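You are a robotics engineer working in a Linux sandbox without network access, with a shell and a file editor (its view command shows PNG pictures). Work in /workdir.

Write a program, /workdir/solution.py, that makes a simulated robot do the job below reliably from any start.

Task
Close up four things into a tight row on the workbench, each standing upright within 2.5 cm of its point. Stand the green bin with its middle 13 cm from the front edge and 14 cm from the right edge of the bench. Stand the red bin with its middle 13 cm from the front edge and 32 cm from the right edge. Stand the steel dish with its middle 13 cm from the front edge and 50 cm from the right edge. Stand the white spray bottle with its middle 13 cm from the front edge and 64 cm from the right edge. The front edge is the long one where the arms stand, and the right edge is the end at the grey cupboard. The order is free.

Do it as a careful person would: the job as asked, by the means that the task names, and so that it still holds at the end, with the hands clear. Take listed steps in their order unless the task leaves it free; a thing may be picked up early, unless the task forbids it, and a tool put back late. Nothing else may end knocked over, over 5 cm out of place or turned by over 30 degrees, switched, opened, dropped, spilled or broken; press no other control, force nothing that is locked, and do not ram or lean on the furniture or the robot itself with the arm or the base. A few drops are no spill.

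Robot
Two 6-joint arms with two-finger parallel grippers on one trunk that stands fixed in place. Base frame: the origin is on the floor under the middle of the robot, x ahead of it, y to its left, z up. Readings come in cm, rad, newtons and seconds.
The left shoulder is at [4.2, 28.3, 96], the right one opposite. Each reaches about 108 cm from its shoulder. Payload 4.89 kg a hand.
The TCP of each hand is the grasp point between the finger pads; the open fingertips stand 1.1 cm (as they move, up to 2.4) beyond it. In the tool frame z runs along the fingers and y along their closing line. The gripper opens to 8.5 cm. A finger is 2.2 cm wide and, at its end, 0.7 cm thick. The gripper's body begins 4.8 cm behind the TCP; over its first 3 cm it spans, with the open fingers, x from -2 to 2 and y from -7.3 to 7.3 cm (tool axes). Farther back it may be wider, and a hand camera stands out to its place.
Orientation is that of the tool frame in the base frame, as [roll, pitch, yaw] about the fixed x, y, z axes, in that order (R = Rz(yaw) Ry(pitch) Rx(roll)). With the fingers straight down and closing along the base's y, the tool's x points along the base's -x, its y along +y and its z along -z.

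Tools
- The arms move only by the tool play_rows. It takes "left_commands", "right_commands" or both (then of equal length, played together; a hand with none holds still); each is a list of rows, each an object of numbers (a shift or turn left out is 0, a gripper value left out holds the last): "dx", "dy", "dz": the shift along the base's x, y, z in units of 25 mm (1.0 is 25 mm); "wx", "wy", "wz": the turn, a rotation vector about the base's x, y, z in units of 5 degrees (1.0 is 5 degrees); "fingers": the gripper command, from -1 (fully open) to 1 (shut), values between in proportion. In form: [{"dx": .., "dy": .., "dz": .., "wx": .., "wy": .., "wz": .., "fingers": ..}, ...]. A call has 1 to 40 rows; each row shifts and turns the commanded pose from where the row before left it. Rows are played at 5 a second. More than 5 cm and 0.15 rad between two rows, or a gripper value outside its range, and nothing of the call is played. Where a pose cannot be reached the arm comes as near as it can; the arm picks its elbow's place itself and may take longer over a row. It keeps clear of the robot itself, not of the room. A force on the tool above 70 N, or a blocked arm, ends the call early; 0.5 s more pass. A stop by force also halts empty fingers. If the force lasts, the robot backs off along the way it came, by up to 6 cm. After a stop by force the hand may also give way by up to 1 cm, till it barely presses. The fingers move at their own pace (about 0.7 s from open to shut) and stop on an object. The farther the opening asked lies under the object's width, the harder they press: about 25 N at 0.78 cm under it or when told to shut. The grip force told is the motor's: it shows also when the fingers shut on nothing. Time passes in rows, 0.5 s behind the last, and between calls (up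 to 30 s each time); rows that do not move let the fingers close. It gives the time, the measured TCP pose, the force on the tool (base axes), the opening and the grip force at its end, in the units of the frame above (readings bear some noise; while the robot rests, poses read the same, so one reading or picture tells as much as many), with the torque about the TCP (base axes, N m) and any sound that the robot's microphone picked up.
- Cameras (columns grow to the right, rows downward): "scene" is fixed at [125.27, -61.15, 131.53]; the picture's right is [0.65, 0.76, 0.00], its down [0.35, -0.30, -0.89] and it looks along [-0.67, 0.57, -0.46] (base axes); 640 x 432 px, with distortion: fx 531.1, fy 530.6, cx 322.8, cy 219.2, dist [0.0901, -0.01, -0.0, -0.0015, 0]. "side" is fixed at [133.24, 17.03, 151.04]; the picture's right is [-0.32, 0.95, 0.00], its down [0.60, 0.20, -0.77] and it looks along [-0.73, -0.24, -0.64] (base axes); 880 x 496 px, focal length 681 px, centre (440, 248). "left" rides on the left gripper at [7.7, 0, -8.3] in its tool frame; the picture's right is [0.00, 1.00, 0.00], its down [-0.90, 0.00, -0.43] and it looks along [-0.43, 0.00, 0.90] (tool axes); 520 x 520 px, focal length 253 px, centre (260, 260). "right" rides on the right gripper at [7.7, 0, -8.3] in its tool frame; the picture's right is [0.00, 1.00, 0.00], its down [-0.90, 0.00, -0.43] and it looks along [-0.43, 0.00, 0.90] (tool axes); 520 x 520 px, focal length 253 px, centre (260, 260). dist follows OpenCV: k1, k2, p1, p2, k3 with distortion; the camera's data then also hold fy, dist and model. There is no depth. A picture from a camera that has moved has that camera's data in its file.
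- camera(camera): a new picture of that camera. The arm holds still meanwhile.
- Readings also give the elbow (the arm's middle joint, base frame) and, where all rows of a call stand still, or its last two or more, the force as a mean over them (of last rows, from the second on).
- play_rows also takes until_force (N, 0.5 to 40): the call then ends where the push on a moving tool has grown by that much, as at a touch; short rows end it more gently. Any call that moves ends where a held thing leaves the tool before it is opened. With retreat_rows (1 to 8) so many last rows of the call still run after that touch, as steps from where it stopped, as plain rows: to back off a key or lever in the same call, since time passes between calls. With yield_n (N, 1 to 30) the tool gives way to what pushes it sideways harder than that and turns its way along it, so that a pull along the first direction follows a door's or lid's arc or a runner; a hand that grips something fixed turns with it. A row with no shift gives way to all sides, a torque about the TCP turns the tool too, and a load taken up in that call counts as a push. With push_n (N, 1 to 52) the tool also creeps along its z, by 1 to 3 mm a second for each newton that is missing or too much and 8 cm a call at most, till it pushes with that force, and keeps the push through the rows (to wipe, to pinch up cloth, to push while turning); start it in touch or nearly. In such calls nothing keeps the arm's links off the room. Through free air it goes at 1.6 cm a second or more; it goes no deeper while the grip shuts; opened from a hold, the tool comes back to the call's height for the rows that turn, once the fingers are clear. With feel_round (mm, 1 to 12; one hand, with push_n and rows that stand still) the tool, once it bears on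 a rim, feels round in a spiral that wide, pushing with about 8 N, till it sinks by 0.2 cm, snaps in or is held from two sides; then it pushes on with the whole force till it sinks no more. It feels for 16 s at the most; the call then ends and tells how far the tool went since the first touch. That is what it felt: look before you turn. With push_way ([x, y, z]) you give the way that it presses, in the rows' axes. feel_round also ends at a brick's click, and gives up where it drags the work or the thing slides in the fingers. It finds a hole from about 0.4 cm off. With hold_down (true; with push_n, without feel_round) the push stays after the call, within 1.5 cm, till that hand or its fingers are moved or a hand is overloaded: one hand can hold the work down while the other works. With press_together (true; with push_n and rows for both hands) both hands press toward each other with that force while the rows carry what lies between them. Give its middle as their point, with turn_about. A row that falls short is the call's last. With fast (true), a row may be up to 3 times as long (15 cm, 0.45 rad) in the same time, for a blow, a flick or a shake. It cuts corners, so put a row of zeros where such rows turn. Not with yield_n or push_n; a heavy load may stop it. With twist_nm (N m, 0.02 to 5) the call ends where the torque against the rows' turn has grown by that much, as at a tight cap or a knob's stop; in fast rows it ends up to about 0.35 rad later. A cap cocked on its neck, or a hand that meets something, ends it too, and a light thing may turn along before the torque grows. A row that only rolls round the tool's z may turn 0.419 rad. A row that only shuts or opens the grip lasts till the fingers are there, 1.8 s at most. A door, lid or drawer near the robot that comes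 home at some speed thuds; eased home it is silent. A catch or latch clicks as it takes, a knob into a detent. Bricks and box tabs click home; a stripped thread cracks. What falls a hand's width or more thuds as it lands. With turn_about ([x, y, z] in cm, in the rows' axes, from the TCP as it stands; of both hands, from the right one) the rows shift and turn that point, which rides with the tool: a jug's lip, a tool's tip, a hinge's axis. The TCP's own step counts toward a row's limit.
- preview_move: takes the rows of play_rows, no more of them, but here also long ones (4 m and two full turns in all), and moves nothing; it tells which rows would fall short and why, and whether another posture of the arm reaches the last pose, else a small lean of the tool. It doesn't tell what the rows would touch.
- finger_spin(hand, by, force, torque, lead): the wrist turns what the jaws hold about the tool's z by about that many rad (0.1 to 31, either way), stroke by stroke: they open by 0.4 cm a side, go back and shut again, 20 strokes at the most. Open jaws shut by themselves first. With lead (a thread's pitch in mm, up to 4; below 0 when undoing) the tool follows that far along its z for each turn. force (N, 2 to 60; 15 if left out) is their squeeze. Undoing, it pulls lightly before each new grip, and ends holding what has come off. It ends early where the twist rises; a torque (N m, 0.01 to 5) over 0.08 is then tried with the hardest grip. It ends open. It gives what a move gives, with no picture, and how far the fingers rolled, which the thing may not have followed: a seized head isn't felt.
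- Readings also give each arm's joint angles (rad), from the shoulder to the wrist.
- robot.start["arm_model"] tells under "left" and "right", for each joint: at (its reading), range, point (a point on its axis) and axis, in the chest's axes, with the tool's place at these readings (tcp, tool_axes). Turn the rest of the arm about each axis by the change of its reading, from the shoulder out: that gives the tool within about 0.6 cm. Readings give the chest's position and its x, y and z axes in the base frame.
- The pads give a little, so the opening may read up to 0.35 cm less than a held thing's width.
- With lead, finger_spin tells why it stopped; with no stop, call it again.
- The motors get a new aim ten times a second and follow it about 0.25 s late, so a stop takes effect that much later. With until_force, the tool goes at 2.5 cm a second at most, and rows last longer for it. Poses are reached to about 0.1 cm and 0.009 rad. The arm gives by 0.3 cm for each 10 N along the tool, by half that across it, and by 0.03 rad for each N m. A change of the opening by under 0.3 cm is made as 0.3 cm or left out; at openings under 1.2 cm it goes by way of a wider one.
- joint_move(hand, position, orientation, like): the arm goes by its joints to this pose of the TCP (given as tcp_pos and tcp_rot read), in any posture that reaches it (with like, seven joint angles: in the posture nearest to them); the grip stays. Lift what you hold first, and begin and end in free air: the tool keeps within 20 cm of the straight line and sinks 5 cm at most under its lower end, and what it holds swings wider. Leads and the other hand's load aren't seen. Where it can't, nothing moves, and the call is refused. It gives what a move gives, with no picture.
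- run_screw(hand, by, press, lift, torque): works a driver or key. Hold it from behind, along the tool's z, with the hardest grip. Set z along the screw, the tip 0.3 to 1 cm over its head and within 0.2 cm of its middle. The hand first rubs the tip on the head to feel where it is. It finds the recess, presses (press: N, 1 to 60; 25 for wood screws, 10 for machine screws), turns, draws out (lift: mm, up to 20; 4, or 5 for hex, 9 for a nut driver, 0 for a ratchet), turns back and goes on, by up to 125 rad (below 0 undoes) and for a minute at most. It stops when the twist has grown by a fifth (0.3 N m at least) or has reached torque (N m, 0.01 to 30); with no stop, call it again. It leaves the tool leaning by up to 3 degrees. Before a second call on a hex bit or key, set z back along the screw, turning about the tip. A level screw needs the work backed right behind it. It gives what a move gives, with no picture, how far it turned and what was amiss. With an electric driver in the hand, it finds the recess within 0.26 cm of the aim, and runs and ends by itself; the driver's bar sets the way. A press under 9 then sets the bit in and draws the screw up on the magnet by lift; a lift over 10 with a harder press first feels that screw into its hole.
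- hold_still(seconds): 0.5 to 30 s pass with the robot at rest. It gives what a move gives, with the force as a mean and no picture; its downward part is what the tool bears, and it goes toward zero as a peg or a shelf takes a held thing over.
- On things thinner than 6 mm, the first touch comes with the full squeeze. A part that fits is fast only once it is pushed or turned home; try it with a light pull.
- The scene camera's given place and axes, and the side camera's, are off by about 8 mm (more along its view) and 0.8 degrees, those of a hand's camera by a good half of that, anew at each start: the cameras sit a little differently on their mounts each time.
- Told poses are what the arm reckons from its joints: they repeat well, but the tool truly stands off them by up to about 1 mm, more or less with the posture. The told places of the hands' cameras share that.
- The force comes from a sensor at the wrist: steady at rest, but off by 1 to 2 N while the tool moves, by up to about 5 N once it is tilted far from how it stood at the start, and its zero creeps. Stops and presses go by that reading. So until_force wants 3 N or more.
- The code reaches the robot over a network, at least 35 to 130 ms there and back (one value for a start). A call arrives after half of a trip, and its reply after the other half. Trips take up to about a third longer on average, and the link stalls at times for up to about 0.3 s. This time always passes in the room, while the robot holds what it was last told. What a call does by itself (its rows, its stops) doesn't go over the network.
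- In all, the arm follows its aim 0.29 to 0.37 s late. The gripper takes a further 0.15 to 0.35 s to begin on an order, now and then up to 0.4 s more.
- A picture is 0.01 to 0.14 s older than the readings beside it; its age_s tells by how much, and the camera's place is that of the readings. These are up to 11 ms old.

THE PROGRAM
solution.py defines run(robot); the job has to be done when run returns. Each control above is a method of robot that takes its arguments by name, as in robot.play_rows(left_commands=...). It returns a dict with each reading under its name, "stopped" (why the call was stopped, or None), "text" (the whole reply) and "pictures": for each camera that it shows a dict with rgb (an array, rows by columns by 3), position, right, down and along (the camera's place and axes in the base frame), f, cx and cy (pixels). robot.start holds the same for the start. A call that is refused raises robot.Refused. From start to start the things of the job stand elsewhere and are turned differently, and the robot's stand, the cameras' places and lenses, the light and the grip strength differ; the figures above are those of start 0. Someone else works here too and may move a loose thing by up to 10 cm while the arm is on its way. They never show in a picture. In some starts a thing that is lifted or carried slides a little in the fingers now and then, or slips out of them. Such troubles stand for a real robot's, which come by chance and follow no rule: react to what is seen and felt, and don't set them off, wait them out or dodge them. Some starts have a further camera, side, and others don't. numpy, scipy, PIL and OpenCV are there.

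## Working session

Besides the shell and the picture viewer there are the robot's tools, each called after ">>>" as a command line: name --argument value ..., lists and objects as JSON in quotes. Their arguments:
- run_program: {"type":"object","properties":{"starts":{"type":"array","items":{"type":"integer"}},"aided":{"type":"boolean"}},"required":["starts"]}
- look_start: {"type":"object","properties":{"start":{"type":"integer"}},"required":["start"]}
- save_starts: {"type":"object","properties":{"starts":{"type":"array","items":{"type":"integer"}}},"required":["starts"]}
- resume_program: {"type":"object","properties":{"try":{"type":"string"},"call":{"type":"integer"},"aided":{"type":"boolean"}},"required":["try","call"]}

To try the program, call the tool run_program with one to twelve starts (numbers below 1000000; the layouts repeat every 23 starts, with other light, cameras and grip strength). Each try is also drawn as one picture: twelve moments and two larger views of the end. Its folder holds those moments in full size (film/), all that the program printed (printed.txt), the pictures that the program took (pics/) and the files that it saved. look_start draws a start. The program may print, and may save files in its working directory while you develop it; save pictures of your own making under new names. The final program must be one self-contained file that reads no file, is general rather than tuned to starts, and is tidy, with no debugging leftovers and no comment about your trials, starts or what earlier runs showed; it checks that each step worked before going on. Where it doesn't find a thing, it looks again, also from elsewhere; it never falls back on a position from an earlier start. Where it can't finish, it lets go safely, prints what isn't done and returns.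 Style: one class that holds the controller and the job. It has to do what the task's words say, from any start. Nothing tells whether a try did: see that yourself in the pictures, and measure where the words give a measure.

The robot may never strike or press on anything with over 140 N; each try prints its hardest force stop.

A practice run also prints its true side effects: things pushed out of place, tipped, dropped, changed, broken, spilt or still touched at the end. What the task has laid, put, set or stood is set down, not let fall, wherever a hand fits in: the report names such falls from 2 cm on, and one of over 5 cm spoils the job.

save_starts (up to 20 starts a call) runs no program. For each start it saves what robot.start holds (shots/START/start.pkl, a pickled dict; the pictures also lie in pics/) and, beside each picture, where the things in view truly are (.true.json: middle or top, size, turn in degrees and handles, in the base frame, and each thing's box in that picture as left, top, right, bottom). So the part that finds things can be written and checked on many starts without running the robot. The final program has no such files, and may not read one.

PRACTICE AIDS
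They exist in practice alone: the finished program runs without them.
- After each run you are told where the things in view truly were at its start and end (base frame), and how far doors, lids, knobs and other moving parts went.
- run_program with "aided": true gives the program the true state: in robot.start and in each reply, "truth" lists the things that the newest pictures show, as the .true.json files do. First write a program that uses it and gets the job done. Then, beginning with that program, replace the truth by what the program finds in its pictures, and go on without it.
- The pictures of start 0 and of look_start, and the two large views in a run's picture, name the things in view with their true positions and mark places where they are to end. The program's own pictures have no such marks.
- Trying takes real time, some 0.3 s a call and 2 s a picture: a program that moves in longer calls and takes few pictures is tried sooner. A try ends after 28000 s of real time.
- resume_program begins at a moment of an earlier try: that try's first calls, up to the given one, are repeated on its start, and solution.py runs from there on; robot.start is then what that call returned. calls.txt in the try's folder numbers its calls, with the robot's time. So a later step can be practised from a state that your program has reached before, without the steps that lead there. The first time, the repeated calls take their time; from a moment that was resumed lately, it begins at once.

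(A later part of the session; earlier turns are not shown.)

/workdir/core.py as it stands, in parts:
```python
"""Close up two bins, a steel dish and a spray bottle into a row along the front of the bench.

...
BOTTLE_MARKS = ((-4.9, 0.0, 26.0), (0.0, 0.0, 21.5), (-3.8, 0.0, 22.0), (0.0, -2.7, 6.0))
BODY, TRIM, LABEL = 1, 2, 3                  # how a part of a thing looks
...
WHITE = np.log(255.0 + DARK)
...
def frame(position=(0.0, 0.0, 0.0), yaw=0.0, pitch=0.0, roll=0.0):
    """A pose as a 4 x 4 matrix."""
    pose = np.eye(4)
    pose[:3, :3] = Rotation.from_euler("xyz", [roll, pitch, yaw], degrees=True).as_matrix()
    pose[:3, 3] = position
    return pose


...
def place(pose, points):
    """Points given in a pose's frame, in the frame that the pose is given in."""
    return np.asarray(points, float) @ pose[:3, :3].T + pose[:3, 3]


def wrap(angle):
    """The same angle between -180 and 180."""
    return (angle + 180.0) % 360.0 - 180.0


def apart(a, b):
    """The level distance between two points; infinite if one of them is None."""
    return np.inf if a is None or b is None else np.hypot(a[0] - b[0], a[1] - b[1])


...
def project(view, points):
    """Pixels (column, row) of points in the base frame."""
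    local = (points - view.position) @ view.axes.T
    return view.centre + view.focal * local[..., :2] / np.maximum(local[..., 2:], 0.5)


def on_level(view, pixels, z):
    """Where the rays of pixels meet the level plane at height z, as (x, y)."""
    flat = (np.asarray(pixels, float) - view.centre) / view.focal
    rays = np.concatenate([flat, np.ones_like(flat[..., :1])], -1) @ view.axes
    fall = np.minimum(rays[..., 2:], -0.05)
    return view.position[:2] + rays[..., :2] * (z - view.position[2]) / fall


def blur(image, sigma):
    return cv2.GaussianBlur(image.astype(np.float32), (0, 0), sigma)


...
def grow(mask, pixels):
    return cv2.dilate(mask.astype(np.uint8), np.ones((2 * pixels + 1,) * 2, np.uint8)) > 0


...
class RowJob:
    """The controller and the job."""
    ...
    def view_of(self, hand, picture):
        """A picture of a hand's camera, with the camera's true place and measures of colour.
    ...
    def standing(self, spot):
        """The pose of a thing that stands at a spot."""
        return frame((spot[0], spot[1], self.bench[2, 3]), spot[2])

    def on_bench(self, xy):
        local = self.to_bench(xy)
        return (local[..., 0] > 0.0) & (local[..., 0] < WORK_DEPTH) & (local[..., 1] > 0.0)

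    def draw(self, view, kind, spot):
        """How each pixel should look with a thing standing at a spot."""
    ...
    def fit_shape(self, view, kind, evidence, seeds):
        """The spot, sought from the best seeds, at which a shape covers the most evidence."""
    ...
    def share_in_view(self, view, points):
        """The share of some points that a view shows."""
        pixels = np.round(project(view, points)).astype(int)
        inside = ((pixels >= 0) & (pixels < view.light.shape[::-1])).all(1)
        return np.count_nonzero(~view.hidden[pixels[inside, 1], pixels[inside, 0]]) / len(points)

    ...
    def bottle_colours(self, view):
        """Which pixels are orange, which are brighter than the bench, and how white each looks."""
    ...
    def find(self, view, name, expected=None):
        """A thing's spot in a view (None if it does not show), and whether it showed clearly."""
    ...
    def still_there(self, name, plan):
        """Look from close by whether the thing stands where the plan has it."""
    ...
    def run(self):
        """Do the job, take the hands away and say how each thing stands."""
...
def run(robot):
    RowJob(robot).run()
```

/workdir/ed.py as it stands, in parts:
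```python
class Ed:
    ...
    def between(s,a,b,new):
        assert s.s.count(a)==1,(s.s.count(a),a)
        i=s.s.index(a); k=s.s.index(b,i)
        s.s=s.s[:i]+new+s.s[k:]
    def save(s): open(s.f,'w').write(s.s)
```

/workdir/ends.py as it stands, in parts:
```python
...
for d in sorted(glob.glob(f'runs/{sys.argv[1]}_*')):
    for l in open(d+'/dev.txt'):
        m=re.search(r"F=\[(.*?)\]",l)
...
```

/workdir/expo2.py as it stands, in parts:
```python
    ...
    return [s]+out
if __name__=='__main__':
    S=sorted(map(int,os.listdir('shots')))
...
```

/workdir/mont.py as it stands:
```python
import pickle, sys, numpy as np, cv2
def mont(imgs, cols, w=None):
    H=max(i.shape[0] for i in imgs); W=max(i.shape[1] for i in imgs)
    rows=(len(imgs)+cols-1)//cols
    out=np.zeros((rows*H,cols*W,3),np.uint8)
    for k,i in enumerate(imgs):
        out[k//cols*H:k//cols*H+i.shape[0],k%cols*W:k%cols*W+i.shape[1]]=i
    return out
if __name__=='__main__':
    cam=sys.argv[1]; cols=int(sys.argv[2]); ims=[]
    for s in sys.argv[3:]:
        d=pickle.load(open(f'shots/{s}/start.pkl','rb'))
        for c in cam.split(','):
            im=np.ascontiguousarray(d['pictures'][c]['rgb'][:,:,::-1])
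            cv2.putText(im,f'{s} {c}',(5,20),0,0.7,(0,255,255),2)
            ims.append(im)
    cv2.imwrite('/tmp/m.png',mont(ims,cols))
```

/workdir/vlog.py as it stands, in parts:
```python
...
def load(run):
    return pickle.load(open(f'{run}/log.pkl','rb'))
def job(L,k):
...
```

View /tmp/m1.png

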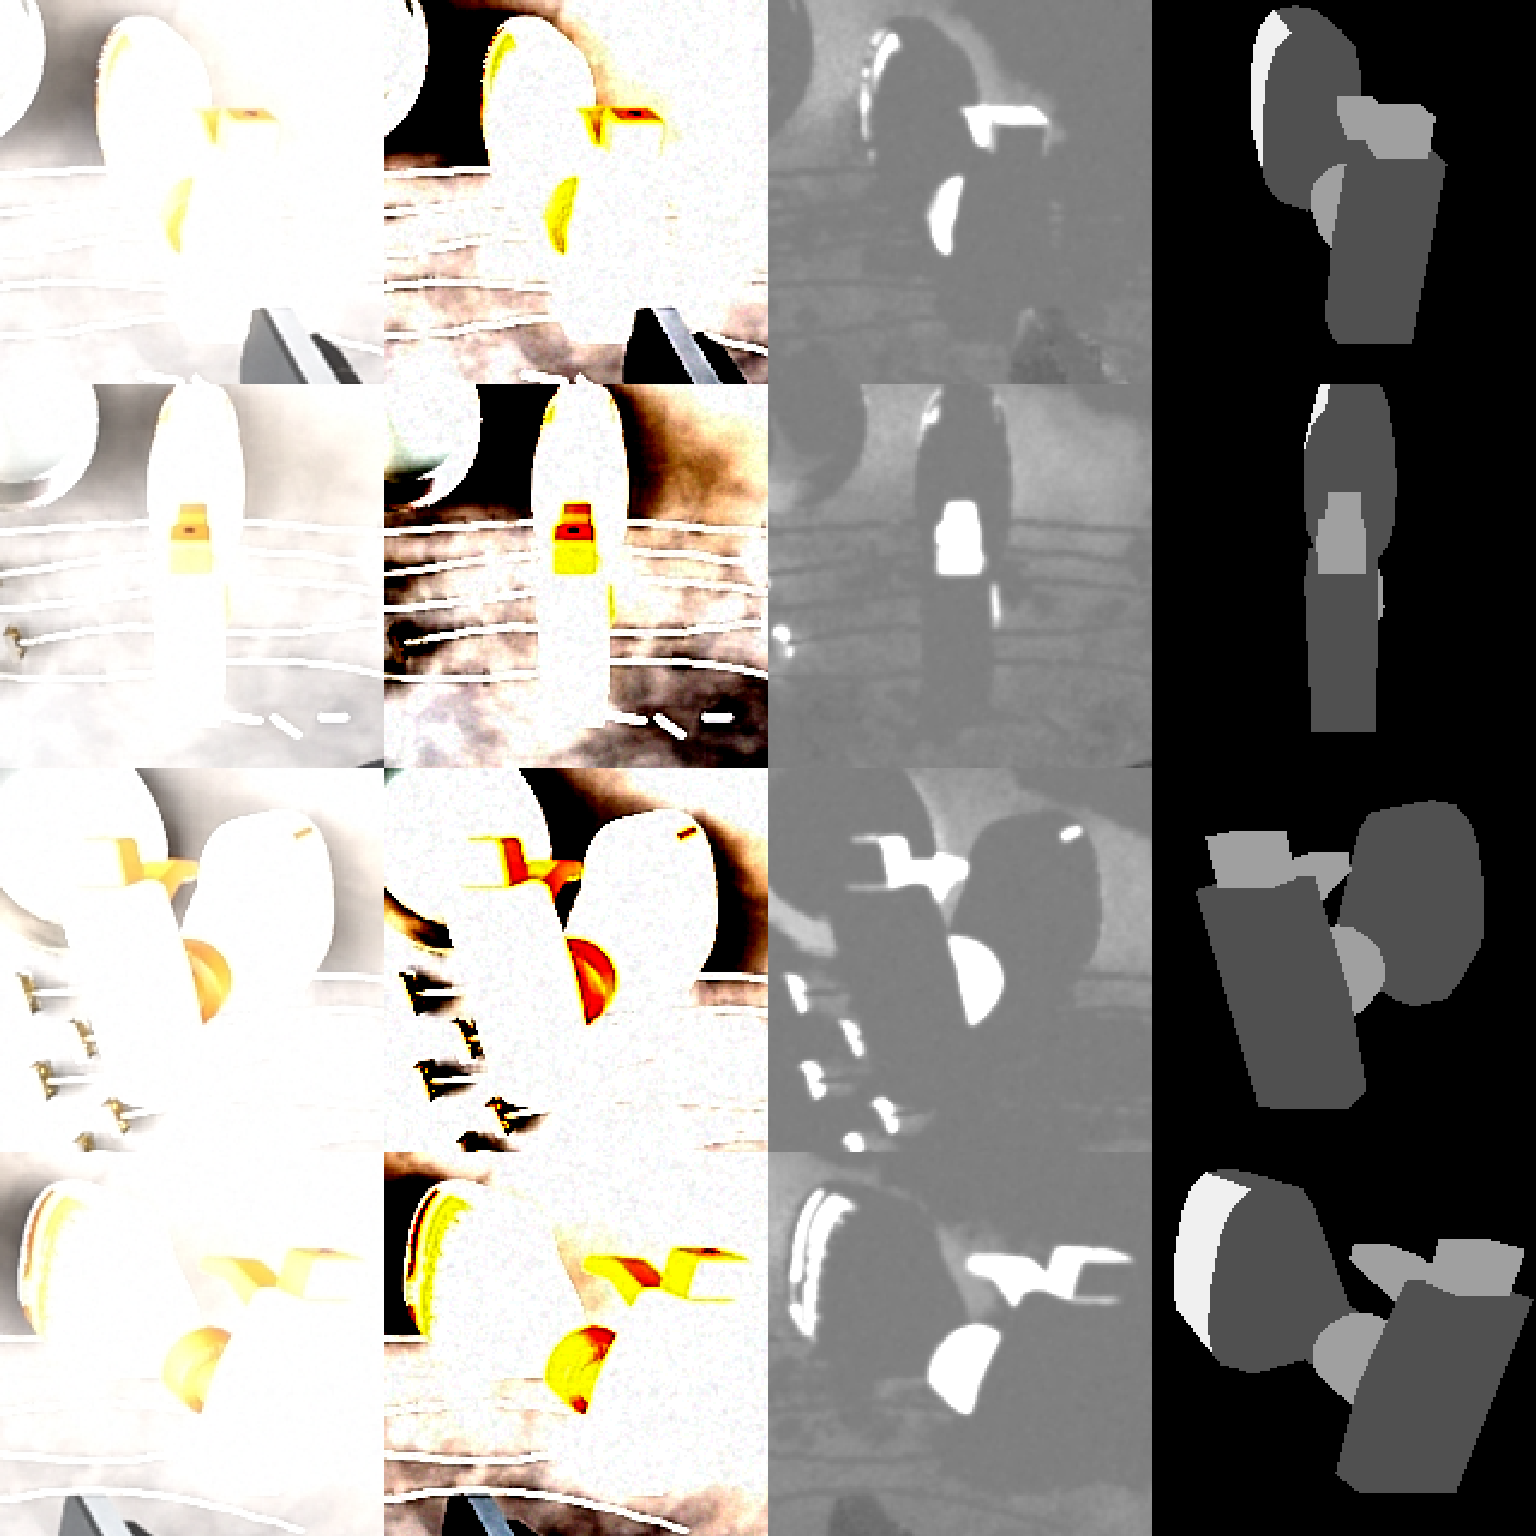

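```bash
cd /workdir; nproc; cat > gbench.py <<'EOF'
"""python3 gbench.py thing gains module [stride]: finder under simulated exposure"""
import sys, glob, pickle, importlib, re, numpy as np, cv2, functools, warnings
from types import SimpleNamespace
from multiprocessing import Pool
cv2.setNumThreads(1)
core=importlib.import_module(sys.argv[3]); name=[k for k in core.THINGS if k.startswith(sys.argv[1])][0]
@functools.lru_cache(2)
def load(run): return pickle.load(open(f'{run}/log.pkl','rb'))
def job(run,k,gain):
    L=load(run); e=L['log'][k]; j=core.RowJob(SimpleNamespace(start=L['start'])); j.state=e['state']; j.bench=e['bench'].copy(); j.mount_error=e['mount']
    p=dict(e['pic']); rgb=cv2.imdecode(p['rgb'],1).astype(np.float32)
    p['rgb']=np.clip(rgb*gain,0,255).astype(np.uint8)
    return j,j.view_of(e['hand'],p),p['rgb']
def cases(run):
    L=load(run)['log']; txt=open(run+'/dev.txt').read(); out=[]
    kinds={int(k):'check' for k in re.findall(rf'view (\d+) check {name}: True',txt)}
    kinds.update({int(k):'confirm' for k in re.findall(rf'view (\d+) \w+ t=\S+ confirm {name} True',txt)})
    moved=f'confirm {name} True' in txt and any('MOVED' in l and name in l for l in txt.splitlines())
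    for k in range(7,len(L)):
        ref=next((e['spots'][name] for e in L[k:] if name in e['spots']),None)
        if run.endswith('014_start46') and name[1]=='p': ref=np.array([80.8,29.8,0.]); kinds.update({q:'confirm' for q in (13,14,15,18,19,20,26,27,28)})
        if ref is None or moved: continue
        kind=kinds.get(k,'other')
        if kind=='check': kind='hover' if kinds.get(k-1)!='check' else 'grasp'
        if kind=='other' and (k>12 and k%3): continue
        out.append((run,k,kind,ref))
    return out
def one(a):
    (run,k,kind,ref),gain=a
    if run.endswith('014_start46') and gain>1 and load(run)['log'][k]['hand']=='left': return None
    j,v,_=job(run,k,gain)
    rng=np.random.default_rng(k); exp=None if kind=='other' else ref+rng.normal(0,1,3)*(0.3,0.3,1)
    if kind in('hover','grasp'):
        j.snap=lambda hand: v
        spot,clear=j.find(v,name,ref); clear=j.still_there(name,SimpleNamespace(hand=None,spot=ref))
    else: spot,clear=j.find(v,name,exp)
    return run,k,kind,gain,(np.inf if spot is None else core.apart(spot,ref)),(0 if spot is None else abs(core.wrap(2*(spot[2]-ref[2])))/2),bool(clear)
if __name__=='__main__':
    runs=sorted(glob.glob('runs/01[2-9]_start*')); runs=[r for r in runs if glob.glob(r+'/log.pkl')]
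    stride=int(sys.argv[4]) if len(sys.argv)>4 else 1
    runs=runs[::-1][::stride]
    with Pool() as p:
        C=[c for cs in p.map(cases,runs) for c in cs]
        R=[r for r in p.map(one,[(c,g) for c in C for g in eval(sys.argv[2])],chunksize=8) if r]
    pickle.dump(R,open('/tmp/gb.pkl','wb'))
    for g in eval(sys.argv[2]):
        for kind in ('confirm','hover','grasp','other'):
            r=[x for x in R if x[2]==kind and x[3]==g]
            if not r: continue
            e=np.array([x[4] for x in r]); y=np.array([x[5] for x in r]); c=np.array([x[6] for x in r]); f=np.isfinite(e)
            print(f"g={g} {kind:8} n={len(r)} found={f.sum()} clear={c.sum()} err50/95/max={np.round(np.percentile(e[f],[50,95,100]),2) if f.any() else None} yaw95/max={np.round(np.percentile(y[f],[95,100]),1) if f.any() else None} clear>1cm={(c&(e>1)).sum()} found>3cm={(f&(e>3)).sum()}")
            bad=[(x[0][5:],x[1],round(float(x[4]),1),x[6]) for x in r if (kind!='other' and not x[6]) or (x[6] and x[4]>1.5 and kind!='grasp')]
            if bad: print('     ',bad[:10])
EOF
time python3 gbench.py sp "[1.0,1.7,0.6]" core_v6 2>&1 | cut -c1-420
```

```text
2
g=1.0 confirm  n=222 found=213 clear=213 err50/95/max=[0.   0.08 0.17] yaw95/max=[0.8 1.4] clear>1cm=0 found>3cm=0
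      [('014_start46', 13, inf, False), ('014_start46', 14, inf, False), ('014_start46', 15, inf, False), ('014_start46', 18, inf, False), ('014_start46', 19, inf, False), ('014_start46', 20, inf, False), ('014_start46', 26, inf, False), ('014_start46', 27, inf, False), ('014_start46', 28, inf, False)]
g=1.0 hover    n=42 found=42 clear=42 err50/95/max=[0.16 0.24 0.29] yaw95/max=[1.7 2.2] clear>1cm=0 found>3cm=0
g=1.0 grasp    n=42 found=42 clear=42 err50/95/max=[0.11 0.24 0.32] yaw95/max=[1.6 1.9] clear>1cm=0 found>3cm=0
g=1.0 other    n=375 found=90 clear=17 err50/95/max=[0.31 0.99 1.32] yaw95/max=[3.5 4.7] clear>1cm=0 found>3cm=0
g=1.7 confirm  n=213 found=73 clear=71 err50/95/max=[0.03 0.12 0.16] yaw95/max=[1.  1.6] clear>1cm=0 found>3cm=0
      [('014_start45', 13, inf, False), ('014_start45', 19, inf, False), ('014_start45', 25, inf, False), ('014_start45', 31, inf, False), ('014_start45', 32, inf, False), ('014_start45', 35, inf, False), ('014_start44', 13, inf, False), ('014_start44', 19, inf, False), ('014_start44', 38, inf, False), ('014_start44', 39, inf, False)]
g=1.7 hover    n=42 found=5 clear=5 err50/95/max=[0.07 0.16 0.18] yaw95/max=[1. 1.] clear>1cm=0 found>3cm=0
      [('014_start45', 33, inf, False), ('014_start44', 40, inf, False), ('014_start43', 34, inf, False), ('014_start43', 40, inf, False), ('014_start42', 39, inf, False), ('014_start41', 39, inf, False), ('014_start40', 33, inf, False), ('014_start37', 33, inf, False), ('014_start36', 55, inf, False), ('014_start35', 32, inf, False)]
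g=1.7 grasp    n=42 found=18 clear=18 err50/95/max=[0.13 0.21 0.22] yaw95/max=[1.7 1.9] clear>1cm=0 found>3cm=0
      [('014_start45', 34, inf, False), ('014_start44', 41, inf, False), ('014_start40', 34, inf, False), ('014_start35', 33, inf, False), ('013_start31', 41, inf, False), ('013_start30', 38, inf, False), ('013_start29', 39, inf, False), ('013_start26', 41, inf, False), ('013_start26', 47, inf, False), ('013_start26', 52, inf, False)]
g=1.7 other    n=365 found=41 clear=6 err50/95/max=[ 0.27  0.92 55.72] yaw95/max=[ 4.  12.2] clear>1cm=0 found>3cm=1
g=0.6 confirm  n=222 found=213 clear=213 err50/95/max=[0.02 0.09 0.17] yaw95/max=[0.7 1.7] clear>1cm=0 found>3cm=0
      [('014_start46', 13, inf, False), ('014_start46', 14, inf, False), ('014_start46', 15, inf, False), ('014_start46', 18, inf, False), ('014_start46', 19, inf, False), ('014_start46', 20, inf, False), ('014_start46', 26, inf, False), ('014_start46', 27, inf, False), ('014_start46', 28, inf, False)]
g=0.6 hover    n=42 found=42 clear=42 err50/95/max=[0.15 0.24 0.3 ] yaw95/max=[1.6 2.2] clear>1cm=0 found>3cm=0
g=0.6 grasp    n=42 found=42 clear=42 err50/95/max=[0.11 0.23 0.32] yaw95/max=[1.4 1.6] clear>1cm=0 found>3cm=0
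g=0.6 other    n=375 found=90 clear=16 err50/95/max=[0.32 0.99 1.32] yaw95/max=[3.6 4.4] clear>1cm=0 found>3cm=0
real	8m9.522s
user	15m57.571s
sys	0m7.985s
```

```bash
cd /workdir; cat ed.py; python3 - <<'EOF'
from ed import Ed
e=Ed()
e.between('    def bottle_colours(self, view):','    def find(self, view, name, expected=None):','''    def bottle_colours(self, view):
        """Which pixels are orange, bleached or brighter than the bench, and how white each is."""
        over_red, over_blue = blur(view.over_red, 0.7), blur(view.over_blue, 0.7)
        light = blur(view.light, 0.7)
        plain = np.maximum(np.abs(over_red), np.abs(over_blue)) < 0.2
        pixels = np.argwhere(plain & ~view.hidden)
        top = tuple(pixels[self.on_bench(on_level(view, pixels[:, ::-1], self.bench[2, 3]))].T)
        if len(top[0]) < 500:
            return np.zeros((4, *light.shape), bool)
        # The grey top shows the camera's colour cast, which glare bleaches out.
        unclipped = np.clip((WHITE - light) / 0.25, 0.0, 1.0)
        over_red = over_red - unclipped * np.median(over_red[top])
        over_blue = over_blue - unclipped * np.median(over_blue[top])
        orange = (over_blue > 0.13) & (-2.0 * over_blue < over_red) & (over_red < 0.45 * over_blue)
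        orange &= (light > 3.7) & ~view.hidden
        plain &= ~orange
        bleached = plain & (light > WHITE - 0.04)
        bright = bleached | plain & (light > np.median(light[top]) + 0.04)
        white = np.tanh((light - blur(light, 5.0)) / 0.05) * plain - 0.6 * ~bright - 0.6 * ~plain
        return orange, bleached, bright, white

    def find_bottle(self, view, expected):
        """The bottle, by its orange parts, which glare may bleach, and by its white outline."""
        orange, bleached, bright, white = self.bottle_colours(view)
        blobs, seeds = self.blobs(orange, 25), []
        for blob, mark, yaw in itertools.product(blobs, BOTTLE_MARKS, range(0, 360, 30)):
            xy = on_level(view, blob, self.bench[2, 3] + mark[2]) - place(frame(yaw=yaw), mark)[:2]
            if self.on_bench(xy):
                seeds.append((*xy, yaw))
        if not seeds:
            return None
        against = ~orange - 0.6 * bleached
        evidence = {BODY: white, TRIM: 2.5 * orange - 2.0 * against,
                    LABEL: 2.0 * orange - 0.5 * against}
        spot = self.fit_shape(view, "bottle", evidence, seeds + [expected])
        canvas = self.draw(view, "bottle", spot) * ~view.hidden
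        body, trim, label = (canvas == look for look in (BODY, TRIM, LABEL))
        explained = orange[grow(trim | label, 3)].sum() / max(1, orange[grow(canvas, 10)].sum())
        enough = 0.45 if apart(spot, expected) < 1.5 else 0.6
        if body.sum() < 300 or bright[body].mean() < enough or explained < 0.75:
            return None
        trim_match, label_match = (
            orange[part].sum() / (orange + against)[part].sum() if part.sum() > least else 0.0
            for part, least in ((trim, 150), (label, 300)))
        if max(trim_match, label_match) < enough or not self.on_bench(spot[:2]):
            return None
        head = place(self.standing(spot), np.linspace(BOTTLE_MARKS[0], (2.0, 0.0, 26.0), 8))
        return spot, trim_match > 0.55 and explained > 0.85 and self.share_in_view(view, head) > 0.7

''')
e.save()
EOF
grep -n "def find(self" -B3 -A3 core.py; time python3 gbench.py sp "[1.0,1.7]" core 2>&1 | cut -c1-520
```

```text
class Ed:
    def __init__(s,f='core.py'): s.f=f; s.s=open(f).read()
    def rep(s,a,b):
        assert s.s.count(a)==1,(s.s.count(a),a)
        s.s=s.s.replace(a,b)
    def between(s,a,b,new):
        assert s.s.count(a)==1,(s.s.count(a),a)
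        i=s.s.index(a); k=s.s.index(b,i)
        s.s=s.s[:i]+new+s.s[k:]
    def save(s): open(s.f,'w').write(s.s)
656-        head = place(self.standing(spot), np.linspace(BOTTLE_MARKS[0], (2.0, 0.0, 26.0), 8))
657-        return spot, trim_match > 0.55 and explained > 0.85 and self.share_in_view(view, head) > 0.7
658-
659:    def find(self, view, name, expected=None):
660-        """A thing's spot in a view (None if it does not show), and whether it showed clearly."""
661-        kind = THINGS[name][0]
662-        if kind == "bin":
g=1.0 confirm  n=222 found=222 clear=222 err50/95/max=[0.02 0.15 0.5 ] yaw95/max=[1.1 3.2] clear>1cm=0 found>3cm=0
g=1.0 hover    n=42 found=42 clear=42 err50/95/max=[0.16 0.24 0.29] yaw95/max=[1.5 2.2] clear>1cm=0 found>3cm=0
g=1.0 grasp    n=42 found=42 clear=42 err50/95/max=[0.11 0.23 0.32] yaw95/max=[1.5 1.6] clear>1cm=0 found>3cm=0
g=1.0 other    n=375 found=99 clear=21 err50/95/max=[0.32 0.94 1.3 ] yaw95/max=[3.4 4.5] clear>1cm=0 found>3cm=0
g=1.7 confirm  n=213 found=181 clear=175 err50/95/max=[0.06 0.15 0.31] yaw95/max=[1.9 2.9] clear>1cm=0 found>3cm=0
      [('014_start40', 25, 0.1, False), ('014_start40', 31, 0.1, False), ('014_start40', 35, 0.1, False), ('014_start36', 13, inf, False), ('014_start36', 20, inf, False), ('014_start36', 27, inf, False), ('014_start36', 34, inf, False), ('014_start36', 41, inf, False), ('014_start36', 47, inf, False), ('014_start36', 53, inf, False)]
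g=1.7 hover    n=42 found=21 clear=21 err50/95/max=[0.15 0.26 0.37] yaw95/max=[1.5 1.9] clear>1cm=0 found>3cm=0
      [('014_start45', 33, inf, False), ('014_start44', 40, inf, False), ('014_start43', 34, inf, False), ('014_start43', 40, inf, False), ('014_start36', 55, inf, False), ('014_start35', 32, inf, False), ('013_start31', 40, inf, False), ('013_start29', 38, inf, False), ('013_start26', 40, inf, False), ('013_start26', 46, inf, False)]
g=1.7 grasp    n=42 found=41 clear=41 err50/95/max=[0.1  0.26 0.63] yaw95/max=[2.6 4.6] clear>1cm=0 found>3cm=0
      [('013_start23', 47, inf, False)]
g=1.7 other    n=365 found=83 clear=15 err50/95/max=[ 0.31  1.12 55.34] yaw95/max=[ 3.9 14.2] clear>1cm=0 found>3cm=1
real	5m29.525s
user	10m43.972s
sys	0m5.379s
```

```bash
cd /workdir; cat > gdbg.py <<'EOF'
import sys, numpy as np, cv2
args=sys.argv[1:]; sys.argv=['x','sp','0','core']
import gbench, core
from core import *
from mont import mont
gain=float(args[0]); ims=[]
for a in args[1:]:
    run,k=a.split(':'); run='runs/'+run; k=int(k)
    ref=[c[3] for c in gbench.cases(run) if c[1]==k][0]
    j,v,rgb=gbench.job(run,k,gain); got=[]; fs=j.fit_shape
    def w(*a): s=fs(*a); got.append(s); return s
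    j.fit_shape=w; r=j.find(v,'spray bottle',ref)
    orange,bleached,bright,white=j.bottle_colours(v); against=~orange-0.6*bleached
    for tag,spot in (('fit',got[0] if got else ref),('ref',ref)):
        canvas=j.draw(v,'bottle',spot)*~v.hidden; body,trim,label=(canvas==l for l in (1,2,3))
        print(a,tag,np.round(spot,1),'body',body.sum(),round(bright[body].mean(),2),'expl',round(orange[grow(trim|label,3)].sum()/max(1,orange[grow(canvas,10)].sum()),2),'trim',trim.sum(),round(orange[trim].mean(),2),round(bleached[trim].mean(),2),round(orange[trim].sum()/(orange+against)[trim].sum(),2))
    c=project(v,np.array([ref[0],ref[1],78+22.])); x0=int(np.clip(c[0]-100,0,320)); y0=int(np.clip(c[1]-100,0,320)); sl=np.s_[y0:y0+200,x0:x0+200]
    m=np.dstack([bright*90+bleached*90,bright*90+orange*120,orange*255]).astype(np.uint8)
    m[cv2.morphologyEx(trim.astype(np.uint8),cv2.MORPH_GRADIENT,np.ones((2,2)))>0]=255
    ims+=[cv2.resize(x,None,fx=1.9,fy=1.9,interpolation=cv2.INTER_NEAREST) for x in (rgb[sl][...,::-1],m[sl])]
cv2.imwrite('/tmp/m1.png',mont(ims,4))
EOF
python3 gdbg.py 1.7 014_start40:25 014_start36:13 014_start45:33 014_start43:34 014_start35:32 013_start26:40 2>&1 | grep -v Warn; python3 - <<'EOF'
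import pickle, collections, numpy as np
R=pickle.load(open('/tmp/gb.pkl','rb'))
print(collections.Counter(x[0] for x in R if x[3]>1 and x[2]=='confirm' and not x[6]))
EOF
```

```text
  print(a,tag,np.round(spot,1),'body',body.sum(),round(bright[body].mean(),2),'expl',round(orange[grow(trim|label,3)].sum()/max(1,orange[grow(canvas,10)].sum()),2),'trim',trim.sum(),round(orange[trim].mean(),2),round(bleached[trim].mean(),2),round(orange[trim].sum()/(orange+against)[trim].sum(),2))
  ret = ret.dtype.type(ret / rcount)
  print(a,tag,np.round(spot,1),'body',body.sum(),round(bright[body].mean(),2),'expl',round(orange[grow(trim|label,3)].sum()/max(1,orange[grow(canvas,10)].sum()),2),'trim',trim.sum(),round(orange[trim].mean(),2),round(bleached[trim].mean(),2),round(orange[trim].sum()/(orange+against)[trim].sum(),2))
014_start40:25 fit [59.2 35.4 -0.3] body 6240 0.98 expl 1.0 trim 1371 0.32 0.67 0.53
014_start40:25 ref [59.2 35.4  0.7] body 6160 0.98 expl 1.0 trim 1379 0.32 0.67 0.53
014_start36:13 fit [  62.5   36.3 -163.6] body 5571 0.96 expl 0.17 trim 202 0.14 0.85 0.28
014_start36:13 ref [62.5 35.7 -0.1] body 5799 0.97 expl 1.0 trim 1296 0.26 0.7 0.45
014_start45:33 fit [ 88.5  13.9 -79.1] body 1511 0.87 expl 0.53 trim 0 nan nan nan
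014_start45:33 ref [69.9 57.1 -0.1] body 5576 0.98 expl 1.0 trim 814 0.09 0.91 0.2
014_start43:34 fit [102.4  27.1 -41.3] body 444 0.91 expl 0.0 trim 0 nan nan nan
014_start43:34 ref [72.2 41.8  1.1] body 5483 0.97 expl 1.0 trim 846 0.12 0.87 0.26
014_start35:32 fit [93.4 29.6 37. ] body 2184 0.99 expl 0.0 trim 0 nan nan nan
014_start35:32 ref [70.3 41.  -0.3] body 5773 0.96 expl 1.0 trim 875 0.09 0.89 0.2
013_start26:40 fit [  99.1   14.8 -171.6] body 1991 0.85 expl 0.84 trim 0 nan nan nan
013_start26:40 ref [73.9 45.3  1.5] body 5673 0.98 expl 1.0 trim 868 0.18 0.8 0.36
Counter({'runs/013_start26': 17, 'runs/014_start36': 9, 'runs/013_start31': 5, 'runs/013_start32': 4, 'runs/014_start40': 3})
```

View /tmp/m1.png

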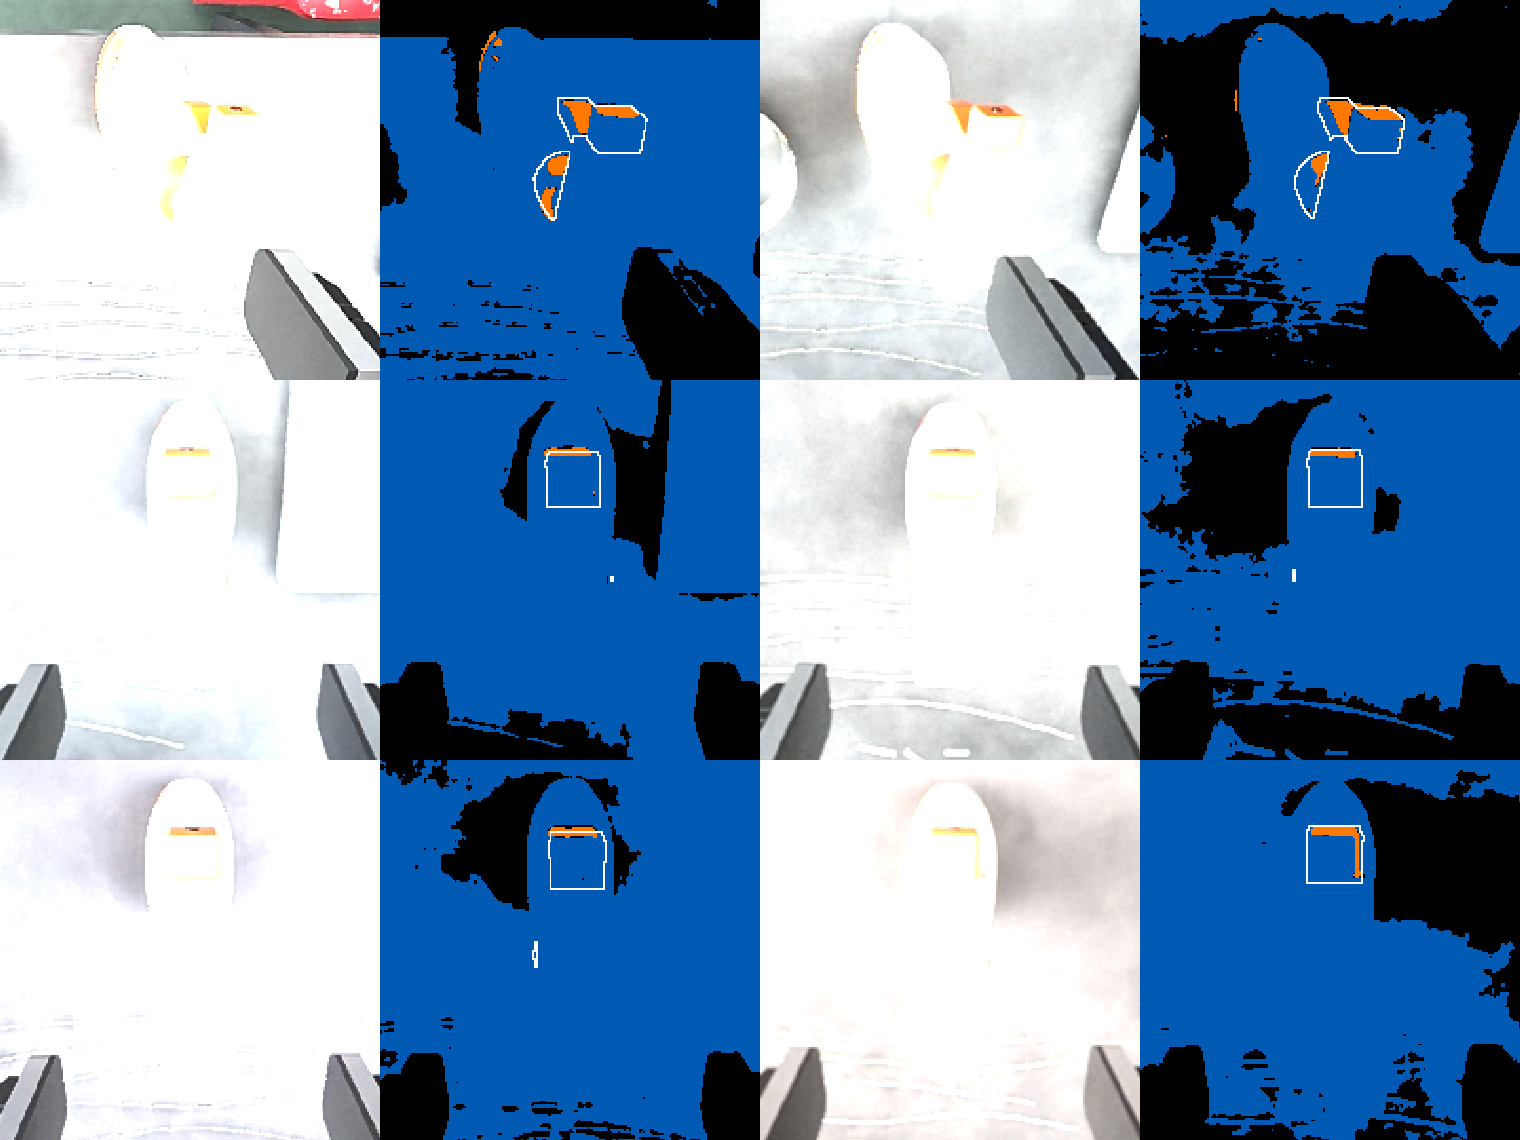

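```bash
cd /workdir; cp core.py core_t.py; (for t in gr re st; do echo == $t; python3 gbench.py $t "[1.0,1.7]" core_t 3 2>&1 | cut -c1-420; done)
```

```text
== gr
g=1.0 confirm  n=51 found=51 clear=51 err50/95/max=[0.   0.06 0.1 ] yaw95/max=[0.2 0.5] clear>1cm=0 found>3cm=0
g=1.0 hover    n=12 found=12 clear=12 err50/95/max=[0.21 0.35 0.44] yaw95/max=[0.9 0.9] clear>1cm=0 found>3cm=0
g=1.0 grasp    n=12 found=12 clear=12 err50/95/max=[0.29 0.71 0.79] yaw95/max=[0.8 0.8] clear>1cm=0 found>3cm=0
g=1.0 other    n=134 found=59 clear=26 err50/95/max=[ 0.41 11.5  16.58] yaw95/max=[ 4.9 89.1] clear>1cm=0 found>3cm=18
g=1.7 confirm  n=51 found=51 clear=39 err50/95/max=[0.32 1.68 1.78] yaw95/max=[0.8 1.9] clear>1cm=11 found>3cm=0
      [('014_start46', 10, 0.4, False), ('014_start40', 10, 1.6, False), ('014_start40', 14, 1.6, False), ('014_start40', 17, 1.6, False), ('014_start40', 30, 1.7, False), ('013_start34', 13, 1.7, True), ('013_start34', 19, 1.5, True), ('013_start31', 9, 0.4, False), ('013_start31', 16, 0.1, False), ('013_start31', 19, 0.3, False)]
g=1.7 hover    n=12 found=6 clear=2 err50/95/max=[ 9.28 10.39 10.72] yaw95/max=[4.4 4.8] clear>1cm=0 found>3cm=4
      [('014_start46', 33, inf, False), ('014_start40', 15, inf, False), ('013_start34', 14, 9.4, False), ('013_start34', 20, 9.2, False), ('013_start31', 17, inf, False), ('013_start28', 14, inf, False), ('013_start25', 17, 9.4, False), ('012_start22', 17, inf, False), ('012_start22', 23, inf, False), ('012_start2', 17, 10.7, False)]
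g=1.7 grasp    n=12 found=12 clear=5 err50/95/max=[4.49 7.25 9.48] yaw95/max=[87.  87.6] clear>1cm=3 found>3cm=10
      [('014_start46', 34, 4.0, False), ('013_start34', 15, 5.1, False), ('013_start34', 21, 4.3, False), ('013_start28', 15, 4.8, False), ('012_start22', 18, 4.6, False), ('012_start22', 24, 4.7, False), ('012_start2', 18, 9.5, False)]
g=1.7 other    n=121 found=53 clear=25 err50/95/max=[ 0.43 10.59 12.64] yaw95/max=[1.7 3.6] clear>1cm=1 found>3cm=14
== re
g=1.0 confirm  n=37 found=37 clear=37 err50/95/max=[0.   0.05 0.07] yaw95/max=[0.2 0.3] clear>1cm=0 found>3cm=0
g=1.0 hover    n=10 found=10 clear=10 err50/95/max=[0.25 0.38 0.39] yaw95/max=[0.7 0.7] clear>1cm=0 found>3cm=0
g=1.0 grasp    n=10 found=10 clear=10 err50/95/max=[0.28 0.95 1.04] yaw95/max=[1.  1.1] clear>1cm=1 found>3cm=0
g=1.0 other    n=126 found=85 clear=62 err50/95/max=[ 0.34  1.13 15.92] yaw95/max=[ 1.  89.6] clear>1cm=2 found>3cm=3
g=1.7 confirm  n=37 found=37 clear=35 err50/95/max=[0.26 1.65 2.06] yaw95/max=[0.7 0.9] clear>1cm=6 found>3cm=0
      [('014_start40', 11, 1.8, True), ('014_start40', 20, 1.6, False), ('014_start40', 23, 2.1, False), ('012_start22', 26, 1.5, True), ('012_start2', 26, 1.6, True)]
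g=1.7 hover    n=10 found=10 clear=10 err50/95/max=[0.2  0.35 0.39] yaw95/max=[1.6 1.6] clear>1cm=0 found>3cm=0
g=1.7 grasp    n=10 found=10 clear=10 err50/95/max=[0.44 3.48 5.11] yaw95/max=[48.9 87.3] clear>1cm=3 found>3cm=1
g=1.7 other    n=113 found=47 clear=33 err50/95/max=[ 0.57  3.02 15.16] yaw95/max=[ 1.5 89.4] clear>1cm=4 found>3cm=3
== st
g=1.0 confirm  n=50 found=50 clear=50 err50/95/max=[ 0.    0.08 22.12] yaw95/max=[0. 0.] clear>1cm=2 found>3cm=1
      [('014_start46', 67, 22.1, True)]
g=1.0 hover    n=9 found=9 clear=9 err50/95/max=[0.22 0.49 0.51] yaw95/max=[0. 0.] clear>1cm=0 found>3cm=0
g=1.0 grasp    n=9 found=9 clear=9 err50/95/max=[0.32 0.64 0.66] yaw95/max=[0. 0.] clear>1cm=0 found>3cm=0
g=1.0 other    n=136 found=78 clear=71 err50/95/max=[0.28 0.72 1.13] yaw95/max=[0. 0.] clear>1cm=1 found>3cm=0
g=1.7 confirm  n=42 found=41 clear=33 err50/95/max=[0.15 0.34 1.07] yaw95/max=[0. 0.] clear>1cm=1 found>3cm=0
      [('014_start40', 26, 0.1, False), ('014_start40', 29, 0.0, False), ('014_start37', 26, 0.1, False), ('013_start28', 24, 0.7, False), ('012_start22', 51, 0.1, False), ('012_start2', 11, 0.2, False), ('012_start2', 21, 0.2, False), ('012_start2', 27, inf, False), ('012_start2', 29, 0.1, False)]
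g=1.7 hover    n=9 found=9 clear=9 err50/95/max=[0.28 0.57 0.58] yaw95/max=[0. 0.] clear>1cm=0 found>3cm=0
g=1.7 grasp    n=9 found=9 clear=9 err50/95/max=[0.26 0.61 0.66] yaw95/max=[0. 0.] clear>1cm=0 found>3cm=0
g=1.7 other    n=125 found=53 clear=36 err50/95/max=[0.3  0.73 0.85] yaw95/max=[0. 0.] clear>1cm=0 found>3cm=0
```

```bash
cd /workdir; cat > gdbg2.py <<'EOF'
import sys, numpy as np, cv2
args=sys.argv[1:]; sys.argv=['x',args[0],'0','core']
import gbench, core
from core import *
from mont import mont
gain=float(args[1]); ims=[]; name=gbench.name
for a in args[2:]:
    run,k=a.split(':'); run='runs/'+run; k=int(k)
    ref=[c[3] for c in gbench.cases(run) if c[1]==k][0]
    j,v,rgb=gbench.job(run,k,gain); got=[]; fs=j.fit_shape
    def w(*a): s=fs(*a); got.append((s,a[2][1])); return s
    j.fit_shape=w; r=j.find(v,name,ref); print(a,r,ref)
    m=np.zeros_like(rgb)
    if got:
        m=np.dstack([(got[0][1]*100+110)]*3).astype(np.uint8)
        for s,c in ((got[0][0],(0,0,255)),(ref,(0,255,0))):
            m[cv2.morphologyEx((j.draw(v,'bin',s)>0).astype(np.uint8),cv2.MORPH_GRADIENT,np.ones((2,2)))>0]=c
    ims+=[cv2.resize(x,None,fx=.75,fy=.75) for x in (rgb[...,::-1],m)]
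cv2.imwrite('/tmp/m1.png',mont(ims,4))
EOF
python3 gdbg2.py gr 1.7 014_start40:10 013_start34:13 013_start34:14 013_start34:15 013_start31:9 012_start22:17; cp /tmp/m1.png /tmp/m2.png;  python3 gdbg2.py re 1.7 014_start40:11 014_start40:23 012_start22:26 012_start2:26
```

```text
014_start40:10 (array([ 70.40728642, -30.83869688, 179.76231637]), np.False_) [ 68.79357854 -31.00787276  -0.22234858]
013_start34:13 (array([  71.19442683,  -18.62718153, -179.89805468]), np.True_) [ 69.47916306 -18.93293553  -0.1075912 ]
013_start34:14 (array([  70.27856623,   -9.56061447, -176.63412909]), np.False_) [ 69.47916306 -18.93293553  -0.1075912 ]
013_start34:15 (array([ 70.67877484, -13.95268549, -25.73352123]), np.False_) [ 69.47916306 -18.93293553  -0.1075912 ]
013_start31:9 (array([ 72.95440138, -35.69899007,  -0.2827297 ]), np.False_) [ 72.75479033 -35.30314338  -0.59274343]
012_start22:17 (None, False) [ 72.63193264 -31.78450225  -0.74414438]
014_start40:11 (array([  70.20409823,  -14.19440877, -179.32082352]), np.True_) [ 68.5085572  -13.47855518   0.17116257]
014_start40:23 (array([  69.80802567,  -25.87854451, -179.22421363]), np.False_) [ 68.20592063 -24.59050586   0.12993096]
012_start22:26 (array([68.76736355, -8.88558603,  0.08069592]), np.True_) [68.65210313 -8.73217883 -0.10104386]
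012_start2:26 (array([  74.2069282 ,  -19.11317819, -179.81298823]), np.True_) [ 72.60258092 -19.04767062   0.4082696 ]
```

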